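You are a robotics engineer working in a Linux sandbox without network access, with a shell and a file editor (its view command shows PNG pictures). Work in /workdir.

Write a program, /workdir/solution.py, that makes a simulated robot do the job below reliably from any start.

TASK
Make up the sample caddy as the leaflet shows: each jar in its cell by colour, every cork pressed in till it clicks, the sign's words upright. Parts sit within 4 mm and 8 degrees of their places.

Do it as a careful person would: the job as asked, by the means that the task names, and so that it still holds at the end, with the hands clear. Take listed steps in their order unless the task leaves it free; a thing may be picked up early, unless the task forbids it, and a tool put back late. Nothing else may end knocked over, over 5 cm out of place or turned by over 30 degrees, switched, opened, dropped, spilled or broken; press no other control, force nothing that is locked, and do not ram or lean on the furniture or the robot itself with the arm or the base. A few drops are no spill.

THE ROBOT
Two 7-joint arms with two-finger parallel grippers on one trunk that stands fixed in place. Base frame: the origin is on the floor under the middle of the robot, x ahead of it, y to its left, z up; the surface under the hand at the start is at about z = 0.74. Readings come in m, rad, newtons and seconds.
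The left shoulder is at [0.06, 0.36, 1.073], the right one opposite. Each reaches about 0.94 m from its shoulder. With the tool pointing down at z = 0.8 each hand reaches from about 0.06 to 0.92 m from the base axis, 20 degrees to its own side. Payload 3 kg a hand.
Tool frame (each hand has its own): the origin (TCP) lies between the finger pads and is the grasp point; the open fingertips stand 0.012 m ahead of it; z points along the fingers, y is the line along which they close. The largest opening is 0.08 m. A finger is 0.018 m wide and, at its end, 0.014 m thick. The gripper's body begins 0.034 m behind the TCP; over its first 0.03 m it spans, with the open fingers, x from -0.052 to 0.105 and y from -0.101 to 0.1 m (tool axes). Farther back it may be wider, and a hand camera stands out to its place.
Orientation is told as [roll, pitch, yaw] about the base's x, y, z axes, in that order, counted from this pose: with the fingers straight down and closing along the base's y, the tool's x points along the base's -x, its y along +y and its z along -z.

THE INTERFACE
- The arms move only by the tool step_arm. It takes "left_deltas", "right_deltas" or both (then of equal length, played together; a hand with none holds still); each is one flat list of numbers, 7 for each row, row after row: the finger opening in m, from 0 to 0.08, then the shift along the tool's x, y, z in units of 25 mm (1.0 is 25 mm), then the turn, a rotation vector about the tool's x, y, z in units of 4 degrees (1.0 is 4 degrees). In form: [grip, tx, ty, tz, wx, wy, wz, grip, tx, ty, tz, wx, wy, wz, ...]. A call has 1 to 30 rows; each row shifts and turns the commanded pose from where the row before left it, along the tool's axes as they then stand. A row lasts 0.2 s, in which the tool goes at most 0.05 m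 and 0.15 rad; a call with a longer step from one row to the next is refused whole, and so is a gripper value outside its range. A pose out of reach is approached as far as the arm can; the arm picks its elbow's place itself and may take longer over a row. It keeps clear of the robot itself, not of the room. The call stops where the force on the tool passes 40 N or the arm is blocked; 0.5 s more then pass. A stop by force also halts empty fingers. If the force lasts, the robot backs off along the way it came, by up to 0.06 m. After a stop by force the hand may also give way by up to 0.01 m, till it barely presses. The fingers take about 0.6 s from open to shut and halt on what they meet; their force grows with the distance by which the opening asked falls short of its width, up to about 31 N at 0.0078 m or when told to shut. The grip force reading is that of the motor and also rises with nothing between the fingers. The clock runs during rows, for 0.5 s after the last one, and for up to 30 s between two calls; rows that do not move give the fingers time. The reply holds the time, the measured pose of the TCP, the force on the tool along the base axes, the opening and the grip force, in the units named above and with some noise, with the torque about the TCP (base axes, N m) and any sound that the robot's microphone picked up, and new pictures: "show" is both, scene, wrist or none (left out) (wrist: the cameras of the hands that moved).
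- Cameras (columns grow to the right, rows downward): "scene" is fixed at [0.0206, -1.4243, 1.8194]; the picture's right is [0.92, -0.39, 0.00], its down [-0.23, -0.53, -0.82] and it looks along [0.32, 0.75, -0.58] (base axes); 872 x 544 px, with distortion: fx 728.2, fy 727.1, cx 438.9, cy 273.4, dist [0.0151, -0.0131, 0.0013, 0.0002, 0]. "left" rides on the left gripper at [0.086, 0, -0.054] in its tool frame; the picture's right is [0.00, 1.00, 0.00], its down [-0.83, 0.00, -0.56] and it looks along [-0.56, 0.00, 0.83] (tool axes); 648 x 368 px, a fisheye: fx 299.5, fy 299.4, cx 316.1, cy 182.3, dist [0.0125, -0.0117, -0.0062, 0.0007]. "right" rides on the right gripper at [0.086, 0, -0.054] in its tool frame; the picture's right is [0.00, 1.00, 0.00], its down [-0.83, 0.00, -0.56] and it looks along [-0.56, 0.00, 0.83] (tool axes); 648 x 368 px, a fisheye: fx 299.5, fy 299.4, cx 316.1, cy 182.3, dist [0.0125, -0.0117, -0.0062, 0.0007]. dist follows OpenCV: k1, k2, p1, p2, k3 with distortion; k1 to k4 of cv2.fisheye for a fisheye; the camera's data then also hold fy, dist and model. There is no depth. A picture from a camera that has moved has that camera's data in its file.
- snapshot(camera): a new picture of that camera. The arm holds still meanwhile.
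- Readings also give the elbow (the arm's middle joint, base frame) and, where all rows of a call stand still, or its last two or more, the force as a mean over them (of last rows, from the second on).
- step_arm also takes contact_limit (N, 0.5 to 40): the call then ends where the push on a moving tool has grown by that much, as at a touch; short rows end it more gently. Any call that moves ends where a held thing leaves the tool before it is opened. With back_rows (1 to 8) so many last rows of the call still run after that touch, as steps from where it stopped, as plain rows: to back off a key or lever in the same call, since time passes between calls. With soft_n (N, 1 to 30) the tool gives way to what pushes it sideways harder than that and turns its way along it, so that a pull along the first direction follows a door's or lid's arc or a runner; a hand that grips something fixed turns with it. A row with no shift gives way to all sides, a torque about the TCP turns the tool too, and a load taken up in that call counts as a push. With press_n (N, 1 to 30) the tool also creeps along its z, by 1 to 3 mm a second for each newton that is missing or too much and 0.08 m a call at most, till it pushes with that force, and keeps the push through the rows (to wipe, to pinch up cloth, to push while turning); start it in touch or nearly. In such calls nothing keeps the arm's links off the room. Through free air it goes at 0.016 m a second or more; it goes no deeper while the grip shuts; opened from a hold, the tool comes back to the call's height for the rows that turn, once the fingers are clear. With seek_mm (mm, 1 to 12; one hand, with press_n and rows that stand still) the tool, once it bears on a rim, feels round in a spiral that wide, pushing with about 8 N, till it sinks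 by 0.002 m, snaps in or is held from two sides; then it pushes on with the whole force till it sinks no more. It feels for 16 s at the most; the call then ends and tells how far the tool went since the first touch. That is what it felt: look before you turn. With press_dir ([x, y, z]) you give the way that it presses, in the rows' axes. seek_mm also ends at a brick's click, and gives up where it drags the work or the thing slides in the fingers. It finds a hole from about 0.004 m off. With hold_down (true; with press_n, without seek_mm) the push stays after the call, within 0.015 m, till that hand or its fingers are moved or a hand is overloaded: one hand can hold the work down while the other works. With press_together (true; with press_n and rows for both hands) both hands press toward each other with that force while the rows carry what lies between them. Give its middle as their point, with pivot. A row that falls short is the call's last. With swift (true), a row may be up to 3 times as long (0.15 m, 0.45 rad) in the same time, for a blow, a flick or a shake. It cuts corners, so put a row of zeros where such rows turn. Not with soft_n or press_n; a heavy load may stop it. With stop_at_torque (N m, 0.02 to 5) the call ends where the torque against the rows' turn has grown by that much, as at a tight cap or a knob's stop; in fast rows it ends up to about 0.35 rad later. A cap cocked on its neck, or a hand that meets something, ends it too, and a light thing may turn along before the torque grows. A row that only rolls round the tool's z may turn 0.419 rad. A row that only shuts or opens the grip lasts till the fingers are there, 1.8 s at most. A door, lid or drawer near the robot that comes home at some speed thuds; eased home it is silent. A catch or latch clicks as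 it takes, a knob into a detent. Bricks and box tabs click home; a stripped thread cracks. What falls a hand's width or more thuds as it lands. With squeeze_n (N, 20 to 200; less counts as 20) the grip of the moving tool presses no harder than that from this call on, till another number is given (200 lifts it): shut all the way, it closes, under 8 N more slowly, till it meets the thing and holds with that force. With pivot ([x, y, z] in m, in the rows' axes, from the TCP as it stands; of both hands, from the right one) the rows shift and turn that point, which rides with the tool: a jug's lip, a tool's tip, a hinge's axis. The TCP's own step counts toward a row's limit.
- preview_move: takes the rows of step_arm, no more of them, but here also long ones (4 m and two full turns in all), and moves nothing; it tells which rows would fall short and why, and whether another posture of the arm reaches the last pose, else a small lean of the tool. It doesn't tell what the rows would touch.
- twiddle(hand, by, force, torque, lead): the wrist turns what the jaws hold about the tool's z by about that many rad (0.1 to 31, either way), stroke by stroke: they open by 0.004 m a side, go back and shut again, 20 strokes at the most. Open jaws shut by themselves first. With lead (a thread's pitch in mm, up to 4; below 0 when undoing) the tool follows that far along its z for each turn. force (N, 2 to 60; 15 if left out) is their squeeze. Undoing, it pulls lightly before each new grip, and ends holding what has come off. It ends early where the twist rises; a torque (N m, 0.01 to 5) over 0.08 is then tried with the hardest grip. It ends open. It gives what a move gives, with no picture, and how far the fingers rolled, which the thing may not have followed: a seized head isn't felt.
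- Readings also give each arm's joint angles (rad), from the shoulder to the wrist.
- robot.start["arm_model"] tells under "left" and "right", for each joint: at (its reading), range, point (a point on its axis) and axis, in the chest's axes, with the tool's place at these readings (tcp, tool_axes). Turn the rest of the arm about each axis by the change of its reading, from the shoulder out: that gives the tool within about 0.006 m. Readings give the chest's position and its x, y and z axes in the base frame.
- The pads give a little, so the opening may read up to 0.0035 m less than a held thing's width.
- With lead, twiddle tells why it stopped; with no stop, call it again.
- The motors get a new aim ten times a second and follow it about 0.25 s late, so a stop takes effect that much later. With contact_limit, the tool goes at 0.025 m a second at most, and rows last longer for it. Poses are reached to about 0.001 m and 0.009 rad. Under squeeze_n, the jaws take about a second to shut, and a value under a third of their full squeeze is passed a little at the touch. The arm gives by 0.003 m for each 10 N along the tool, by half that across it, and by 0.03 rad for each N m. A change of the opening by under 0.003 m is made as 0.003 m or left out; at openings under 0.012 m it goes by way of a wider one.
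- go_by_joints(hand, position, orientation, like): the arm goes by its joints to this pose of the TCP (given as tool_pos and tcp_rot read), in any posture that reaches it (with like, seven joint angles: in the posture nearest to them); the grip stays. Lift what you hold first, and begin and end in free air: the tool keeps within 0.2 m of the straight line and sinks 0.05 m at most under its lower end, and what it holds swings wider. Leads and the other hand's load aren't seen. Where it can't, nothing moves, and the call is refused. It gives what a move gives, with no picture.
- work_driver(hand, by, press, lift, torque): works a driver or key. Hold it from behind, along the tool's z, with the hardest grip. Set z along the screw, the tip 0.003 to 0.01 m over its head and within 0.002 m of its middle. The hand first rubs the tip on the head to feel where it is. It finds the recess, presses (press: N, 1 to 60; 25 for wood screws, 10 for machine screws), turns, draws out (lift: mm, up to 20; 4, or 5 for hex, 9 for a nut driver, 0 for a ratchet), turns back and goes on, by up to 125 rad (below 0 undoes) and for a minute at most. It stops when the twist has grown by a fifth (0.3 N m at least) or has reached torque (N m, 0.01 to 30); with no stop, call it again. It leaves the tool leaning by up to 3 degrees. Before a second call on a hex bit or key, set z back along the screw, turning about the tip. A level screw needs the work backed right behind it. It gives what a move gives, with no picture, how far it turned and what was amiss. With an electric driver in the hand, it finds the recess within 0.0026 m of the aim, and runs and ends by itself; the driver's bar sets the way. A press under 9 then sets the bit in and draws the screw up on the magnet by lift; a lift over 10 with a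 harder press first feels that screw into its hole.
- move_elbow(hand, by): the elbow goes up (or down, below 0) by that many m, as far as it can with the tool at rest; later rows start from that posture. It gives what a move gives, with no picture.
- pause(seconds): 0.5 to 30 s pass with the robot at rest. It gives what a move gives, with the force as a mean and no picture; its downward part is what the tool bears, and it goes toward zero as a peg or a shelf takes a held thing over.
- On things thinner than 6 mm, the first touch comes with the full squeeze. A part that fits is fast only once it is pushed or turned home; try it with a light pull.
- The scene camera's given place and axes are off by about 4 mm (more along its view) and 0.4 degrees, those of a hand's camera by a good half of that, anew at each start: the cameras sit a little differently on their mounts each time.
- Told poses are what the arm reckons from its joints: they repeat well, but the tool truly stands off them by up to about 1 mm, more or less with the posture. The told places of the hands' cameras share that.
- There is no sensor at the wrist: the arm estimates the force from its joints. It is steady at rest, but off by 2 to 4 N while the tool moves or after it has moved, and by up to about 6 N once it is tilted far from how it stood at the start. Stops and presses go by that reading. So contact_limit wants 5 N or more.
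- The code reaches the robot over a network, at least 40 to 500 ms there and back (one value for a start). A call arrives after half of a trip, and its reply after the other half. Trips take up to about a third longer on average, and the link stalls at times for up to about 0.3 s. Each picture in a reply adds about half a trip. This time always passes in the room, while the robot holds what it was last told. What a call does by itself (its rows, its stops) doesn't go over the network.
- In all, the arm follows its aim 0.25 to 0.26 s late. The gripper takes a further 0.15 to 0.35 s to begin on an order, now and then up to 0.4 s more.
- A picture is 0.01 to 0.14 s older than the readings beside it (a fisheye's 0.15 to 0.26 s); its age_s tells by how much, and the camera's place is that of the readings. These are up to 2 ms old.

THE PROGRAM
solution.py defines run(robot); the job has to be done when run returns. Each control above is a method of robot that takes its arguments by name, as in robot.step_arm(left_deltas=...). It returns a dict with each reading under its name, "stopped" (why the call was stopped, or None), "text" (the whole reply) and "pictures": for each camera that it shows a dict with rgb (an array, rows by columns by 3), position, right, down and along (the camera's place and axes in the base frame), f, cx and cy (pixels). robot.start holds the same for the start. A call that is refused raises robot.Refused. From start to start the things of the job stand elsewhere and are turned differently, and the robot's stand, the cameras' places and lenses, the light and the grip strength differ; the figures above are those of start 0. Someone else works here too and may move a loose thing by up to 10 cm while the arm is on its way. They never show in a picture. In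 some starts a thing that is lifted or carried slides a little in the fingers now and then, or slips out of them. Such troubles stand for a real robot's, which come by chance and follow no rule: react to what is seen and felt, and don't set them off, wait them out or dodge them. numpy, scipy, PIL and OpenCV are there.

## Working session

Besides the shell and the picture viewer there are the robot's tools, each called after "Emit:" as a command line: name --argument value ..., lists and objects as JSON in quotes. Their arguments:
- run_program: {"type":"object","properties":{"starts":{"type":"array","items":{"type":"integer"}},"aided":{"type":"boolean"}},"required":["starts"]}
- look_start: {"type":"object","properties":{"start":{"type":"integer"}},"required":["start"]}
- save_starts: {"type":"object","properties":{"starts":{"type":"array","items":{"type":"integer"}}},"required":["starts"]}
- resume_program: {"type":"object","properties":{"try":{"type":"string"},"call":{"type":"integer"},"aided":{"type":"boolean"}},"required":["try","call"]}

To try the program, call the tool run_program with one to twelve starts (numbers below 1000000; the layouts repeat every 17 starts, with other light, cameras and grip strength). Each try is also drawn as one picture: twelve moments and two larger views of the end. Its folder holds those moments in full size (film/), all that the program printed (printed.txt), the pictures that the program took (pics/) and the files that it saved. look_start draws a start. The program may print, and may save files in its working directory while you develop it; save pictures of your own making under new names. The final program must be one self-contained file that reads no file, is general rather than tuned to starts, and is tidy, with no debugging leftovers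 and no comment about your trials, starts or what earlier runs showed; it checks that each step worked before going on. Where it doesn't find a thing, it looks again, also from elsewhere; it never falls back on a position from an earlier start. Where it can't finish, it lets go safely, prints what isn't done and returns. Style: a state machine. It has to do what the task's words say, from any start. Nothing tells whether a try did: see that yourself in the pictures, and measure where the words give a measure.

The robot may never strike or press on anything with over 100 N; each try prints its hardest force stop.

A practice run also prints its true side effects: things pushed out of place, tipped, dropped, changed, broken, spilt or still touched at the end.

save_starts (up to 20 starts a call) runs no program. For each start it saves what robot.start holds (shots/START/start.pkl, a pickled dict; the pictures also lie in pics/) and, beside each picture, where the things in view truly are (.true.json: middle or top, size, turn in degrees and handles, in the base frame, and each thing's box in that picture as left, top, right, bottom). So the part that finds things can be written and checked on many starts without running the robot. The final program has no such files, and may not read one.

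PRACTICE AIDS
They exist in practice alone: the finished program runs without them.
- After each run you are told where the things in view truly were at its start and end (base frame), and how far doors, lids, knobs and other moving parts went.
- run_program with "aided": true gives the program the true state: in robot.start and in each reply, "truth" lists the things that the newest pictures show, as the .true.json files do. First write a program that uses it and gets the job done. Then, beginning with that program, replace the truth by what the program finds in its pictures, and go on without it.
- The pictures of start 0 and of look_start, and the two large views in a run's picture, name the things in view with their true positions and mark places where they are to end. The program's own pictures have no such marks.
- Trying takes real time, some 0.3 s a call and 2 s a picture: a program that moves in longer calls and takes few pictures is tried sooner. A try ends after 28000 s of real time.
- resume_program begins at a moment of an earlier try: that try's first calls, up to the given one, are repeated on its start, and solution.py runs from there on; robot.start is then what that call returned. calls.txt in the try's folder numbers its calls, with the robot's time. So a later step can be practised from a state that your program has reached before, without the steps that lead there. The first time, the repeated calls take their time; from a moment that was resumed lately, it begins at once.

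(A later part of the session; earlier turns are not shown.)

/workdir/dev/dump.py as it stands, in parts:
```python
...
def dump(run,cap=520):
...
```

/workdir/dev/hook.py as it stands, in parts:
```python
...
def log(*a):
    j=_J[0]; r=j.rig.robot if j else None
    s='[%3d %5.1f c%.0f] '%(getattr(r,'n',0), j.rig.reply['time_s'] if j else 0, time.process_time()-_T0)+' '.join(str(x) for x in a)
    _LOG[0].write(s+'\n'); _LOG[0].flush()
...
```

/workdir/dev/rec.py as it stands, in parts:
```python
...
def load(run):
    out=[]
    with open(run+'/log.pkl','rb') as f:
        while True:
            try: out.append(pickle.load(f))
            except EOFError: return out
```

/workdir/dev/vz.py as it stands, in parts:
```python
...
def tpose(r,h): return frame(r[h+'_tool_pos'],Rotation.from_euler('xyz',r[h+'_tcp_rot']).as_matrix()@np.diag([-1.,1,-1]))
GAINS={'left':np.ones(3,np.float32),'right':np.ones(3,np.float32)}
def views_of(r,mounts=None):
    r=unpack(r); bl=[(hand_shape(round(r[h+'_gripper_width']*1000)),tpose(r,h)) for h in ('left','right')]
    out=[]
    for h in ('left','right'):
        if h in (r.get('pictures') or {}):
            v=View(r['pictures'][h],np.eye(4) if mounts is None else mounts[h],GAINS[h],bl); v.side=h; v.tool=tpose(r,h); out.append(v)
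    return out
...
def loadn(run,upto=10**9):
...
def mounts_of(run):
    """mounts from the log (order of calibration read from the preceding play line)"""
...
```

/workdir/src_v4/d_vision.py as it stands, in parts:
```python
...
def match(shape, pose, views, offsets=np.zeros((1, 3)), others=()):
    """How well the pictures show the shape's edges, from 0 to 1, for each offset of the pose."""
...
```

View /workdir/runs/015_start57/film.png

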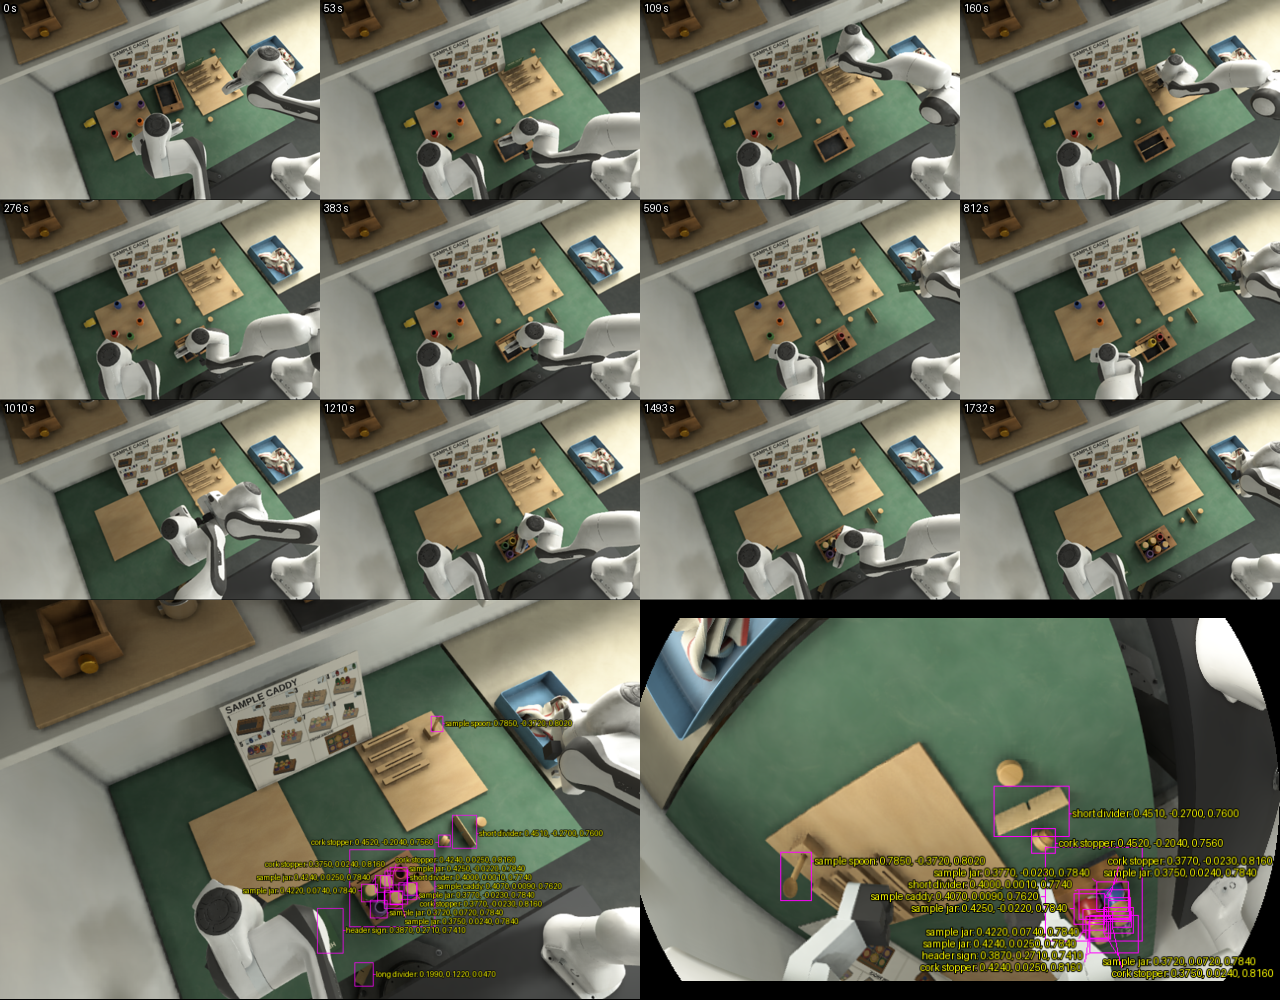

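```bash
cd /workdir; for s in 52 56; do echo "#### $s"; awk '/== insert first short/{f=1} /== take second short/{f=0} f' runs/015_start$s/log.txt | cut -c1-200 | grep -v "settle\|> \|< sink" | head -60; done
```

```text
#### 52
[ 61 157.0 c13] == insert first short divider
[ 62 161.4 c13]   play r 16 L  [402.9 64.6 850.2] err [0.0 0.0 0.0] [0.17 0.23 -0.17] w 2.3 F [-1.5, -0.3, -0.4] j3 0.4  | vs truth [0.9 -0.3 0.0] tilt 0 yaw 180.0
[ 62 161.4 c13]   see_caddy  | vs truth [-3.0 0.0 0.0] tilt 0 yaw -90.0
[ 62 161.4 c13]   see_load 1 first short divider score 0.63 slid [0.0 0.2 -0.0] [0.0 -0.0 0.1]  | vs truth [0.9 -0.1 0.0] tilt 0 yaw 180.0 | was  [0.9 -0.3 0.0] tilt 0 yaw 180.0
[ 63 162.4 c13]   play r 1   [401.8 62.3 832.4] err [-0.1 -0.0 0.2] [0.33 -0.18 -0.41] w 2.3 F [-1.0, -1.2, -0.5] j3 0.4  | vs truth [1.0 -0.4 0.2] tilt 1 yaw 179.0
[ 64 163.2 c13]   play r 1   [402.2 62.2 827.2] err [0.3 -0.2 0.2] [0.02 -0.06 -0.07] w 2.3 F [0.3, -1.7, 0.5] j3 0.4  | vs truth [1.2 0.3 0.0] tilt 0 yaw 180.0
[ 65 164.0 c13]   play r 1   [402.1 61.9 823.4] err [0.5 -0.6 0.4] [0.23 0.05 -0.31] w 2.3 F [-1.2, 0.3, 0.6] j3 0.4  | vs truth [1.1 0.2 0.2] tilt 0 yaw 179.0
[ 66 165.2 c13]   play r 2  {'contact_limit': 6} [402.2 62.1 819.7] err [0.6 -0.4 0.2] [0.23 0.05 -0.31] w 2.3 F [-1.6, 1.1, 1.8] j3 0.4  | vs truth [1.2 0.4 -0.5] tilt 0 yaw 179.0
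[ 66 165.2 c13]     TEXT ['stopped in row 2 (right hand): TOUCH']
[ 67 170.5 c13]   play r 2  {'press_n': 10, 'seek_mm': 3} [406.0 61.8 809.6] err [0.0 0.0 0.0] [0.00 0.00 0.00] w 2.3 F [0.5, -0.4, 1.9] j3 0.4  | vs truth [0.7 0.1 -0.3] tilt 11 yaw 180.0
[ 67 170.5 c13]     TEXT ['the right tool went since the first touch: [0.0037, -0.0004, -0.0094]', 'stopped in row 2 (right hand): it sank and bears again, or is held from two sides;']
[ 67 170.5 c13] TROUBLE the first short divider does not go in
[ 67 170.5 c13] == recover first short divider
[ 68 173.1 c13]   play r 6  {'contact_limit': 25} [406.2 61.9 858.7] err [0.2 0.1 -0.9] [-0.00 -0.00 -0.00] w 2.3 F [-1.6, 0.4, 2.0] j3 0.5  | vs truth [1.9 0.2 -1.2] tilt 11 yaw 180.0
[ 68 173.1 c13] == insert first short divider
[ 69 174.7 c13]   play r 4 L  [402.1 62.0 850.1] err [0.2 -0.3 -0.1] [0.39 0.28 -0.01] w 2.3 F [-0.8, -0.4, 1.4] j3 0.4  | vs truth [1.1 0.3 -0.1] tilt 3 yaw 179.0
[ 69 174.7 c13]   see_caddy  | vs truth [-1.8 -0.5 0.0] tilt 0 yaw -90.0
[ 69 174.7 c13]   see_load 1 first short divider score 0.76 slid [0.6 0.1 1.9] [-0.0 2.2 0.1]  | vs truth [0.5 0.4 -2.0] tilt 3 yaw 179.0 | was  [1.1 0.3 -0.1] tilt 3 yaw 179.0
[ 70 175.7 c13]   play r 1   [402.1 61.8 833.4] err [-0.3 -0.3 -0.8] [0.10 -0.07 -0.19] w 2.3 F [-1.8, -1.5, 1.0] j3 0.4  | vs truth [1.4 -0.0 -2.7] tilt 1 yaw 180.0
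[ 71 176.6 c13]   play r 1   [403.0 61.9 830.0] err [0.0 -0.1 0.0] [-0.12 0.08 0.14] w 2.3 F [-0.8, -0.5, 1.3] j3 0.4  | vs truth [1.1 0.1 -2.1] tilt 1 yaw -180.0
[ 72 177.4 c13]   play r 1   [403.2 62.0 824.8] err [0.6 0.1 -0.3] [0.11 0.24 -0.04] w 2.3 F [0.0, 0.3, 0.2] j3 0.4  | vs truth [1.3 0.3 -2.3] tilt 1 yaw 180.0
[ 73 178.6 c13]   play r 2  {'contact_limit': 6} [402.9 62.1 818.3] err [0.3 0.2 -0.1] [0.05 -0.05 -0.04] w 2.3 F [-1.2, 1.5, 0.3] j3 0.3  | vs truth [1.1 0.4 -1.8] tilt 2 yaw 180.0
[ 73 178.6 c13]     TEXT ['stopped in row 2 (right hand): TOUCH']
[ 74 183.4 c13]   play r 2  {'press_n': 10, 'seek_mm': 3} [406.5 62.2 809.3] err [0.0 0.0 0.0] [0.00 0.00 0.00] w 2.3 F [-1.8, -0.8, 0.4] j3 0.4  | vs truth [1.2 -0.6 -2.6] tilt 12 yaw -180.0
[ 74 183.4 c13]     TEXT ['the right tool went since the first touch: [0.0033, 0.0001, -0.0078]', 'stopped in row 2 (right hand): it sank and bears again, or is held from two sides;']
[ 75 184.7 c13]   play r 1   [406.5 62.2 809.3] err [0.0 0.0 0.0] [0.00 0.00 0.00] w 12.3 F [-1.7, -0.5, -0.6] j3 0.4 
[ 76 185.7 c13]   play r 2   [406.5 61.9 858.8] err [0.0 -0.3 -0.5] [0.00 -0.00 -0.11] w 12.3 F [0.1, 0.2, -1.0] j3 0.5 
[ 76 185.7 c13] == press first short divider
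[ 77 187.1 c13]   play r 3 L  [402.0 62.5 840.9] err [0.2 0.5 -0.1] [0.00 -0.06 -0.11] w 12.3 F [0.7, -0.4, -0.2] j3 0.4 
[ 77 187.1 c13]   see_caddy  | vs truth [-1.8 -0.5 0.0] tilt 0 yaw -90.0
[ 78 188.5 c13]   play r 1   [402.0 62.5 841.0] err [0.2 0.5 -0.0] [0.00 -0.06 -0.11] w 0.0 F [0.6, -0.3, -0.1] j3 0.4 
[ 79 190.0 c13]   play r 4  {'contact_limit': 6} [402.3 61.5 828.1] err [0.5 -0.5 -0.1] [0.00 -0.06 -0.11] w 0.0 F [-0.8, -2.0, 1.2] j3 0.4 
[ 79 190.0 c13]     TEXT ['stopped in row 3 (right hand): TOUCH']
[ 80 192.2 c13]   play r 8  {'press_n': 10} [402.5 62.7 827.9] err [0.7 0.7 -0.3] [0.11 -0.17 -0.11] w 0.0 F [-0.5, -1.0, 9.6] j3 0.4 
[ 81 193.3 c13]   play r 2   [401.9 61.6 873.1] err [0.0 0.0 0.0] [0.00 -0.06 -0.11] w 0.0 F [-0.7, -0.7, -1.2] j3 0.4 
[ 81 193.3 c13]   < tamp 0.02189999999999992
[ 81 193.3 c13] TROUBLE the first short divider is not home
[ 81 193.3 c13] == recover first short divider
[ 82 195.9 c13]   play r 6  {'contact_limit': 25} [401.2 62.1 923.7] err [-0.7 0.5 0.6] [0.00 -0.17 -0.11] w 0.0 F [-0.9, 0.4, -0.1] j3 0.5 
[ 82 195.9 c13] == press first short divider
[ 83 197.7 c13]   play r 5 L  [401.1 62.2 840.9] err [-0.6 0.2 -0.1] [0.00 -0.06 -0.11] w 0.0 F [-0.6, -1.7, 2.6] j3 0.4 
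[ 83 197.7 c13]   see_caddy  | vs truth [-1.6 -0.6 0.0] tilt 0 yaw -90.0
[ 84 198.7 c13]   play r 1   [401.1 62.2 841.0] err [-0.6 0.2 -0.0] [0.00 -0.06 -0.11] w 0.0 F [-0.7, -1.7, 2.6] j3 0.4 
[ 85 200.2 c13]   play r 4  {'contact_limit': 6} [402.1 61.9 828.3] err [0.3 -0.1 0.1] [0.00 -0.06 -0.11] w 0.0 F [0.5, 0.0, 2.3] j3 0.4 
[ 85 200.2 c13]     TEXT ['stopped in row 3 (right hand): TOUCH']
[ 86 202.5 c14]   play r 8  {'press_n': 20} [402.6 63.8 827.5] err [0.8 1.8 -0.7] [0.40 -0.17 -0.11] w 0.0 F [-1.7, -3.1, 19.5] j3 0.4 
[ 87 203.5 c14]   play r 2   [401.5 62.1 868.2] err [0.0 0.0 0.0] [0.17 -0.23 -0.11] w 0.0 F [-1.8, -0.6, 0.3] j3 0.4 
[ 87 203.5 c14]   < tamp 0.021499999999999964
[ 87 203.5 c14] TROUBLE the first short divider is not home
[ 87 203.5 c14] == recover first short divider
[ 88 206.1 c14]   play r 6  {'contact_limit': 25} [401.2 61.9 918.8] err [-0.3 -0.2 0.6] [0.17 -0.23 -0.11] w 0.0 F [-0.9, 0.3, 1.3] j3 0.5 
[ 88 206.1 c14] == press first short divider
[ 89 207.8 c14]   play r 4 L  [401.7 62.1 841.8] err [-0.2 0.2 0.8] [0.17 -0.23 -0.11] w 0.0 F [0.9, 1.0, 0.0] j3 0.4 
[ 89 207.8 c14]   see_caddy  | vs truth [-1.8 -0.6 0.0] tilt 0 yaw -90.0
[ 90 208.7 c14]   play r 1   [401.7 62.1 841.9] err [-0.2 0.2 0.9] [0.17 -0.23 -0.11] w 0.0 F [0.9, 1.0, 0.0] j3 0.4 
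[ 91 210.3 c14]   play r 4  {'contact_limit': 6} [401.7 62.4 828.6] err [-0.1 0.5 -0.1] [0.17 -0.23 -0.11] w 0.0 F [-0.8, -1.5, 1.3] j3 0.4 
[ 91 210.3 c14]     TEXT ['stopped in row 3 (right hand): TOUCH']
[ 92 212.5 c14]   play r 8  {'press_n': 30} [402.8 63.3 827.2] err [1.0 1.4 -1.5] [0.46 -0.11 0.00] w 0.0 F [-5.2, -7.4, 30.4] j3 0.4 
[ 93 213.6 c14]   play r 2   [401.4 61.5 864.3] err [0.0 0.0 0.0] [0.12 -0.23 0.00] w 0.0 F [-2.4, 0.1, 1.8] j3 0.4 
[ 93 213.6 c14]   < tamp 0.021199999999999997
#### 56
[ 61 160.0 c13] == insert first short divider
[ 62 164.4 c13]   play r 16 L  [407.9 60.0 850.9] err [-1.0 -0.7 -0.3] [0.00 -0.06 0.19] w 2.5 F [0.9, -0.5, -1.6] j3 0.2  | vs truth [-0.1 0.0 -0.3] tilt 0 yaw -180.0
[ 62 164.4 c13]   see_caddy  | vs truth [0.7 0.4 0.0] tilt 0 yaw -90.0
[ 62 164.4 c13]   see_load 1 first short divider score 0.74 slid [1.8 -0.5 3.1] [0.0 5.7 -0.0]  | vs truth [-1.9 -0.5 -3.4] tilt 0 yaw -180.0 | was  [-0.1 0.0 -0.3] tilt 0 yaw -180.0
[ 63 165.6 c13]   play r 1   [408.8 61.1 836.2] err [-0.7 -1.1 -0.4] [-0.08 -0.09 -0.02] w 2.5 F [-0.9, -2.4, -1.6] j3 0.2  | vs truth [-2.0 -0.4 -3.1] tilt 6 yaw 179.0
[ 64 166.6 c13]   play r 1   [407.8 62.3 831.8] err [-1.3 -0.3 0.0] [-0.08 -0.09 0.10] w 2.5 F [-0.9, -0.7, -0.9] j3 0.2  | vs truth [-2.0 -0.2 -3.5] tilt 6 yaw 179.0
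[ 65 167.6 c13]   play r 1   [409.1 61.1 827.1] err [-0.7 -0.6 -0.2] [-0.02 -0.09 -0.01] w 2.5 F [-0.8, 0.6, -0.7] j3 0.2  | vs truth [-1.7 -0.4 -3.2] tilt 6 yaw 179.0
[ 66 169.1 c13]   play r 2  {'contact_limit': 6} [408.9 61.0 816.1] err [-0.9 -0.7 0.1] [-0.08 -0.09 0.10] w 2.5 F [-0.3, -0.6, 0.3] j3 0.1  | vs truth [-1.9 -0.5 -3.2] tilt 6 yaw 179.0
[ 66 169.1 c13]     TEXT ['stopped in row 2 (right hand): TOUCH']
[ 67 184.1 c13]   play r 2  {'press_n': 10, 'seek_mm': 3} [405.5 62.1 810.8] err [0.0 0.0 0.0] [0.00 0.00 0.00] w 2.5 F [-0.9, -1.2, -1.5] j3 0.1  | vs truth [-2.2 0.3 -3.5] tilt 12 yaw 179.0
[ 67 184.1 c13]     TEXT ['the right tool went since the first touch: [-0.0032, 0.0006, -0.0047]', 'stopped in row 2 (right hand): it sank and bears again, or is held from two sides;']
[ 68 185.4 c13]   play r 1   [405.4 62.1 810.8] err [-0.1 0.0 0.0] [-0.11 0.00 -0.02] w 12.4 F [-1.3, 0.0, -2.3] j3 0.1 
[ 69 186.6 c13]   play r 2   [405.0 62.6 860.0] err [-0.5 0.5 -0.8] [-0.11 0.00 -0.02] w 12.4 F [-0.1, -1.4, -2.5] j3 0.1 
[ 69 186.6 c13] == press first short divider
[ 70 188.3 c13]   play r 4 L  [408.7 61.5 840.5] err [0.0 0.5 -0.5] [-0.17 0.00 0.11] w 12.4 F [0.6, 0.3, -0.7] j3 0.2 
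[ 70 188.3 c13]   see_caddy  | vs truth [0.0 -0.1 0.0] tilt 0 yaw -90.0
[ 71 189.9 c13]   play r 1   [408.7 61.5 840.6] err [0.0 0.5 -0.4] [-0.17 0.00 0.11] w 0.0 F [0.6, 0.3, -0.8] j3 0.2 
[ 72 191.4 c13]   play r 4  {'contact_limit': 6} [408.5 61.2 828.9] err [-0.2 0.1 -0.2] [-0.17 0.00 0.11] w 0.0 F [-0.2, 0.1, 0.1] j3 0.2 
[ 72 191.4 c13]     TEXT ['stopped in row 2 (right hand): TOUCH']
[ 73 193.8 c13]   play r 8  {'press_n': 10} [408.7 63.0 828.1] err [-0.0 1.9 -1.0] [-0.01 -0.29 0.17] w 0.0 F [-2.5, -0.3, 10.4] j3 0.2 
[ 74 195.0 c13]   play r 2   [408.7 61.3 873.4] err [0.0 0.0 0.0] [-0.17 -0.11 0.11] w 0.0 F [-0.2, -0.9, -1.8] j3 0.2 
[ 74 195.0 c13]   < tamp 0.022099999999999898
[ 74 195.0 c13] TROUBLE the first short divider is not home
[ 74 195.0 c13] == recover first short divider
[ 75 197.7 c13]   play r 6  {'contact_limit': 25} [408.1 62.0 923.9] err [-0.6 0.7 0.5] [-0.17 0.00 0.11] w 0.0 F [-1.0, 0.1, -2.6] j3 0.2 
[ 75 197.7 c13] == press first short divider
[ 76 199.7 c13]   play r 5 L  [408.3 62.1 841.2] err [-0.5 0.6 0.2] [-0.17 0.00 0.11] w 0.0 F [0.2, -0.9, -0.9] j3 0.2 
[ 76 199.7 c14]   see_caddy  | vs truth [0.0 -0.1 0.0] tilt 0 yaw -90.0
[ 77 200.8 c14]   play r 1   [408.4 62.0 841.3] err [-0.4 0.5 0.3] [-0.17 0.00 0.11] w 0.0 F [0.1, -0.9, -0.9] j3 0.2 
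[ 78 202.4 c14]   play r 4  {'contact_limit': 6} [408.5 61.6 828.9] err [-0.3 0.1 -0.2] [-0.17 0.00 0.11] w 0.0 F [-0.4, -0.6, 0.2] j3 0.2 
[ 78 202.4 c14]     TEXT ['stopped in row 2 (right hand): TOUCH']
[ 79 204.8 c14]   play r 8  {'press_n': 20} [408.6 63.7 827.8] err [-0.2 2.2 -1.3] [0.10 -0.63 0.17] w 0.0 F [-5.7, -3.0, 19.5] j3 0.2 
[ 80 205.9 c14]   play r 2   [408.4 61.7 867.1] err [0.0 0.0 0.0] [-0.23 0.00 0.06] w 0.0 F [-0.7, 0.1, -2.4] j3 0.2 
[ 80 205.9 c14]   < tamp 0.02179999999999993
[ 80 205.9 c14] TROUBLE the first short divider is not home
[ 80 205.9 c14] == recover first short divider
[ 81 208.7 c14]   play r 6  {'contact_limit': 25} [408.3 62.4 916.4] err [-0.1 0.7 -0.7] [-0.23 0.00 0.06] w 0.0 F [-1.1, -0.3, -2.1] j3 0.2 
[ 81 208.7 c14] == press first short divider
[ 82 210.5 c14]   play r 4 L  [408.8 61.9 840.7] err [-0.1 0.4 -0.3] [-0.23 0.00 0.06] w 0.0 F [-0.7, 0.5, 0.0] j3 0.2 
[ 82 210.5 c14]   see_caddy  | vs truth [0.0 -0.0 0.0] tilt 0 yaw -90.0
[ 83 211.6 c14]   play r 1   [408.8 61.8 840.8] err [-0.1 0.3 -0.2] [-0.23 0.00 0.06] w 0.0 F [-0.7, 0.2, 0.1] j3 0.2 
[ 84 213.2 c14]   play r 4  {'contact_limit': 6} [408.7 61.8 828.8] err [-0.1 0.3 0.1] [-0.23 0.00 0.06] w 0.0 F [-1.1, -0.2, -1.4] j3 0.2 
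[ 84 213.2 c14]     TEXT ['stopped in row 3 (right hand): TOUCH']
[ 85 215.6 c14]   play r 8  {'press_n': 30} [408.7 63.8 827.5] err [-0.1 2.3 -1.2] [0.16 -0.80 0.29] w 0.0 F [-10.3, -6.4, 31.8] j3 0.2 
[ 86 216.7 c14]   play r 2   [408.8 61.9 862.3] err [0.0 0.0 0.0] [-0.23 -0.11 0.11] w 0.0 F [-0.6, -1.6, -1.1] j3 0.2 
[ 86 216.7 c14]   < tamp 0.021499999999999964
[ 86 216.7 c14] TROUBLE the first short divider is not home
[ 86 216.7 c14] == recover first short divider
[ 87 219.4 c14]   play r 6  {'contact_limit': 25} [408.9 62.0 912.4] err [0.1 0.1 0.1] [-0.23 0.00 0.11] w 0.0 F [-0.2, -0.1, -1.3] j3 0.2 
[ 87 219.4 c14] == take first short divider
[ 88 221.4 c14]   play r 3   [408.5 61.3 873.0] err [-0.3 -0.2 0.5] [-0.23 0.00 -0.10] w 20.1 F [-0.8, -1.2, -0.7] j3 0.2 
[ 89 222.4 c14]   play r 1   [408.7 61.2 843.2] err [-0.1 -0.3 0.7] [-0.23 0.00 0.01] w 20.1 F [0.6, -0.6, -1.7] j3 0.2 
[ 90 224.3 c14]   play r 4  {'contact_limit': 9} [409.1 60.6 813.2] err [0.3 -0.9 0.7] [-0.23 0.00 -0.10] w 20.1 F [-1.3, -0.1, -0.1] j3 0.2 
[ 91 225.7 c14]   play r 1   [409.1 60.6 813.2] err [0.3 -0.9 0.7] [-0.23 0.00 -0.10] w 2.5 F [-1.3, 0.0, -0.2] j3 0.2 
[ 92 227.8 c14]   play r 4  {'contact_limit': 15} [408.9 61.0 847.8] err [0.1 -0.5 0.3] [-0.23 0.00 -0.10] w 2.5 F [-0.3, -1.1, -1.1] j3 0.2  | vs truth [0.6 -0.1 1.1] tilt 12 yaw 180.0
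[ 92 227.8 c14] == insert first short divider
[ 93 229.3 c14]   play r 3 L  [408.8 61.0 852.2] err [-0.3 -0.5 0.5] [-0.23 0.00 -0.10] w 2.5 F [-0.4, -2.0, -1.8] j3 0.2  | vs truth [0.5 -0.1 0.5] tilt 12 yaw 180.0
[ 93 229.3 c14]   see_caddy  | vs truth [0.1 -0.4 0.0] tilt 0 yaw -90.0
[ 93 229.3 c14]   see_load 1 first short divider score 0.73 slid [-3.1 -0.9 5.7] [-0.1 -11.2 0.0]  | vs truth [3.6 -1.0 -5.1] tilt 12 yaw 180.0 | was  [0.5 -0.1 0.5] tilt 12 yaw 180.0
[ 94 230.7 c14]   play r 2   [410.8 62.1 839.8] err [-0.2 -0.5 0.9] [-0.17 -0.02 0.16] w 2.5 F [-1.5, -1.1, -0.4] j3 0.3  | vs truth [2.0 -0.8 -5.7] tilt 1 yaw 180.0
```

```bash
cd /workdir; cat dev/rec.py; cat dev/mont.py 2>/dev/null || cat mont.py; cat > dev/t40.py <<'EOF'
exec(open('/workdir/dev/vz.py').read())
ims=[]
for run,n in (('015_start52',62),('015_start57',64),('015_start56',62),('015_start57',78)):
    L=loadn(run,n); M=mounts_of(run); r=L[n][2]
    v=views_of(r,M)[0]
    im=cv2.resize(np.clip(v.rgb[:,:,::-1]*1.4,0,255).astype(np.uint8)[60:368,170:470],None,fx=2.4,fy=2.4,interpolation=cv2.INTER_CUBIC)
    ims.append(im)
cv2.imwrite('/workdir/v/a.png',np.vstack([np.hstack(ims[:2]),np.hstack(ims[2:])]))
EOF
python3 dev/t40.py
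```

```text
"""dev only: records replies so that a run can be replayed offline"""
import pickle, time, cv2, numpy as np
def pack(r):
    r=dict(r)
    if r.get('pictures'):
        r['pictures']={k:{**v,'rgb':cv2.imencode('.png',np.asarray(v['rgb']),[cv2.IMWRITE_PNG_COMPRESSION,1])[1]} for k,v in r['pictures'].items()}
    return r
def unpack(r):
    r=dict(r)
    if r.get('pictures'):
        r['pictures']={k:{**v,'rgb':cv2.imdecode(v['rgb'],1)} for k,v in r['pictures'].items()}
    return r
class Rec:
    def __init__(s,robot,resume=None):
        s._old=[]; start=robot.start
        if resume:
            s._old=[l for l in load(resume[0]) if 'refused' not in l[2]][:resume[1]+1]; start=unpack(s._old[0][2])
        s._r=robot; s.start=start; s.Refused=robot.Refused; s._f=open('log.pkl','wb'); s.n=0; s.last=start; s.diverged=[]
        pickle.dump(('start',{},pack(start),time.time()),s._f); s._f.flush()
    def __getattr__(s,name):
        f=getattr(s._r,name)
        def call(**kw):
            if s.n+1<len(s._old):
                s.n+=1; l=s._old[s.n]; pickle.dump(l,s._f); s._old[s.n]=None
                for k,v in kw.items():
                    if k.endswith('deltas') and (len(v)!=len(l[1].get(k,[])) or np.abs(np.subtract(v,l[1][k])).max()>.02): s.diverged.append(s.n); print('diverged',s.n) if len(s.diverged)<3 else 0
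                s.last=unpack(l[2]); return s.last
            try: r=f(**kw)
            except s.Refused as e:
                pickle.dump((name,kw,{'refused':str(e)},time.time()),s._f); s._f.flush(); raise
            s.n+=1; s.last=r
            pickle.dump((name,kw,pack(r),time.time()),s._f); s._f.flush()
            return r
        return call
def load(run):
    out=[]
    with open(run+'/log.pkl','rb') as f:
        while True:
            try: out.append(pickle.load(f))
            except EOFError: return out
import sys, cv2, numpy as np
def mont(files, out, cols=2, scale=1.0, labels=None):
    ims=[cv2.imread(f) if isinstance(f,str) else f for f in files]
    ims=[cv2.resize(i,None,fx=scale,fy=scale,interpolation=cv2.INTER_CUBIC if scale>1 else cv2.INTER_AREA) for i in ims]
    h=max(i.shape[0] for i in ims); w=max(i.shape[1] for i in ims)
    rows=(len(ims)+cols-1)//cols
    M=np.zeros((rows*h,cols*w,3),np.uint8)
    for k,i in enumerate(ims):
        i=i.copy()
        lab=labels[k] if labels else (files[k][-28:] if isinstance(files[k],str) else str(k))
        cv2.putText(i,lab,(3,14),0,0.45,(0,255,255),1)
        M[(k//cols)*h:(k//cols)*h+i.shape[0],(k%cols)*w:(k%cols)*w+i.shape[1]]=i
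    cv2.imwrite(out,M)
if __name__=='__main__':
    mont(sys.argv[4:],sys.argv[1],int(sys.argv[2]),float(sys.argv[3]))
```

View /workdir/v/a.png

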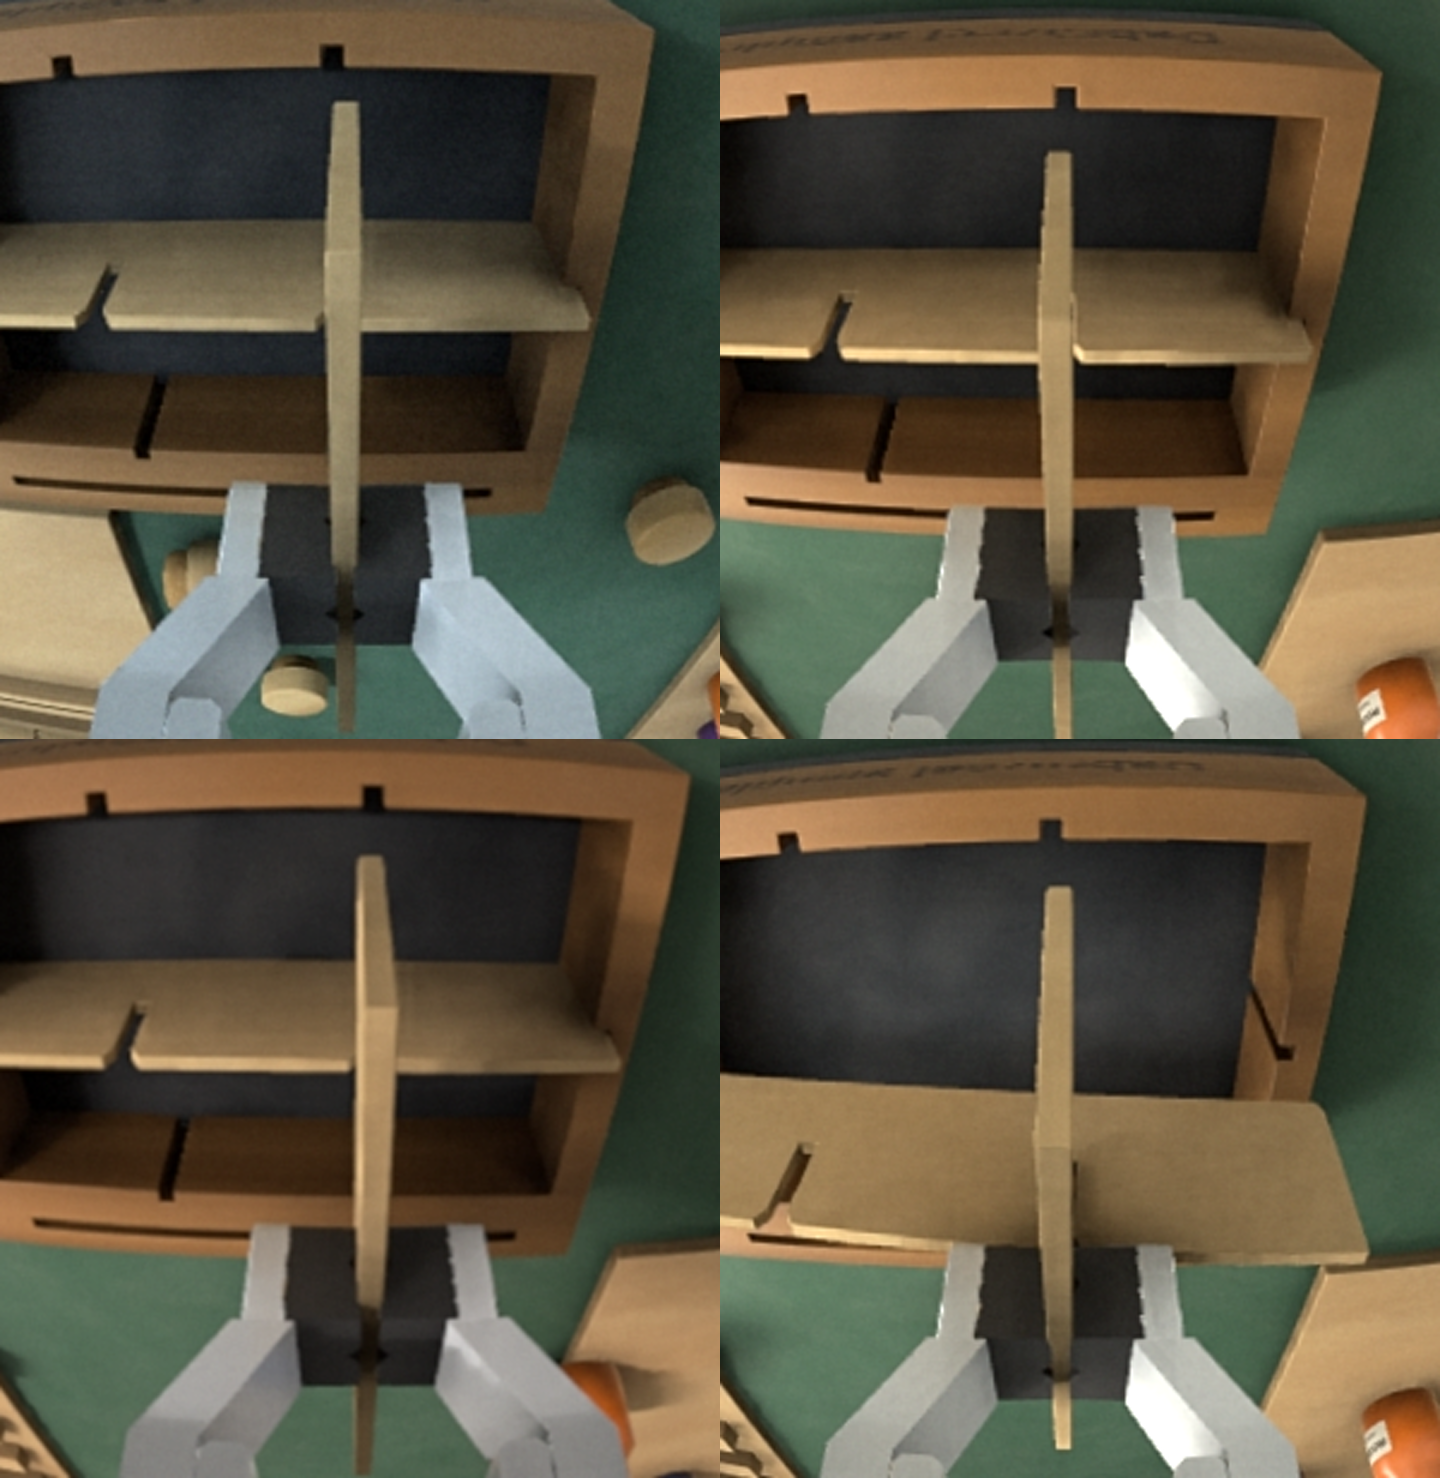

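```bash
cd /workdir; cat > dev/dump2.py <<'EOF'
# collects the hover pictures of dividers: data/hov.pkl
exec(open('/workdir/dev/vz.py').read())
out=[]
for d in sorted(glob.glob('/workdir/runs/01[345]_start*')):
    run=d.split('/')[-1]; T=open(d+'/log.txt').read().split('\n'); want=[]
    for i,l in enumerate(T):
        m=re.match(r'\[\s*(\d+) .*see_load (\d) (.*divider) ',l)
        if m:
            nxt=[x for x in T[i:i+14] if 'went since' in x]
            want.append((int(m.group(1)),m.group(3),nxt[0].split('touch: ')[1].split("'")[0] if nxt else None))
    if not want: continue
    want=[w for w in want if w[0]<200]
    L=loadn(run,max(w[0] for w in want)+8); M=mounts_of(run)
    for n,name,seek in want:
        while not (L[n][2].get('pictures') or {}).get('right'): n-=1
        if any(o['run']==run and o['n']==n for o in out): continue
        tr=[(tpose(L[k][2],'right'),L[k][2].get('truth',[])) for k in range(n,n+4)]
        first=not any(o['run']==run and o['name']==name for o in out)
        out.append(dict(run=run,n=n,name=name,seek=seek,r=L[n][2],M=M,gains=dict(GAINS),tr=tr,first=first))
    print(run,len(out),flush=True)
pickle.dump(out,open('/workdir/data/hov.pkl','wb'))
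EOF
python3 dev/dump2.py | tail -3; python3 - <<'EOF'
import pickle
H=pickle.load(open('/workdir/data/hov.pkl','rb'))
print([t for t in H[-1]['tr'][0][1] if 'caddy' in t['name'] or 'divider' in t['name']])
EOF
```

```text
015_start64 116
015_start65 119
015_start66 122
[{'name': 'sample caddy', 'centre': [0.413, 0.013, 0.762], 'size': [0.196, 0.13, 0.044], 'yaw': -89.0, 'tilt': 0, 'foot_top_z': [0.74, 0.784]}, {'name': 'long divider', 'centre': [0.404, 0.029, 0.774], 'size': [0.151, 0.003, 0.04], 'yaw': -89.0, 'tilt': 0, 'foot_top_z': [0.754, 0.794]}, {'name': 'short divider', 'centre': [0.404, 0.005, 0.835], 'size': [0.102, 0.003, 0.04], 'yaw': -179.0, 'tilt': 0, 'foot_top_z': [0.815, 0.855]}, {'name': 'short divider', 'centre': [0.404, 0.053, 0.774], 'size': [0.102, 0.003, 0.04], 'yaw': -179.0, 'tilt': 0, 'foot_top_z': [0.754, 0.794]}]
```

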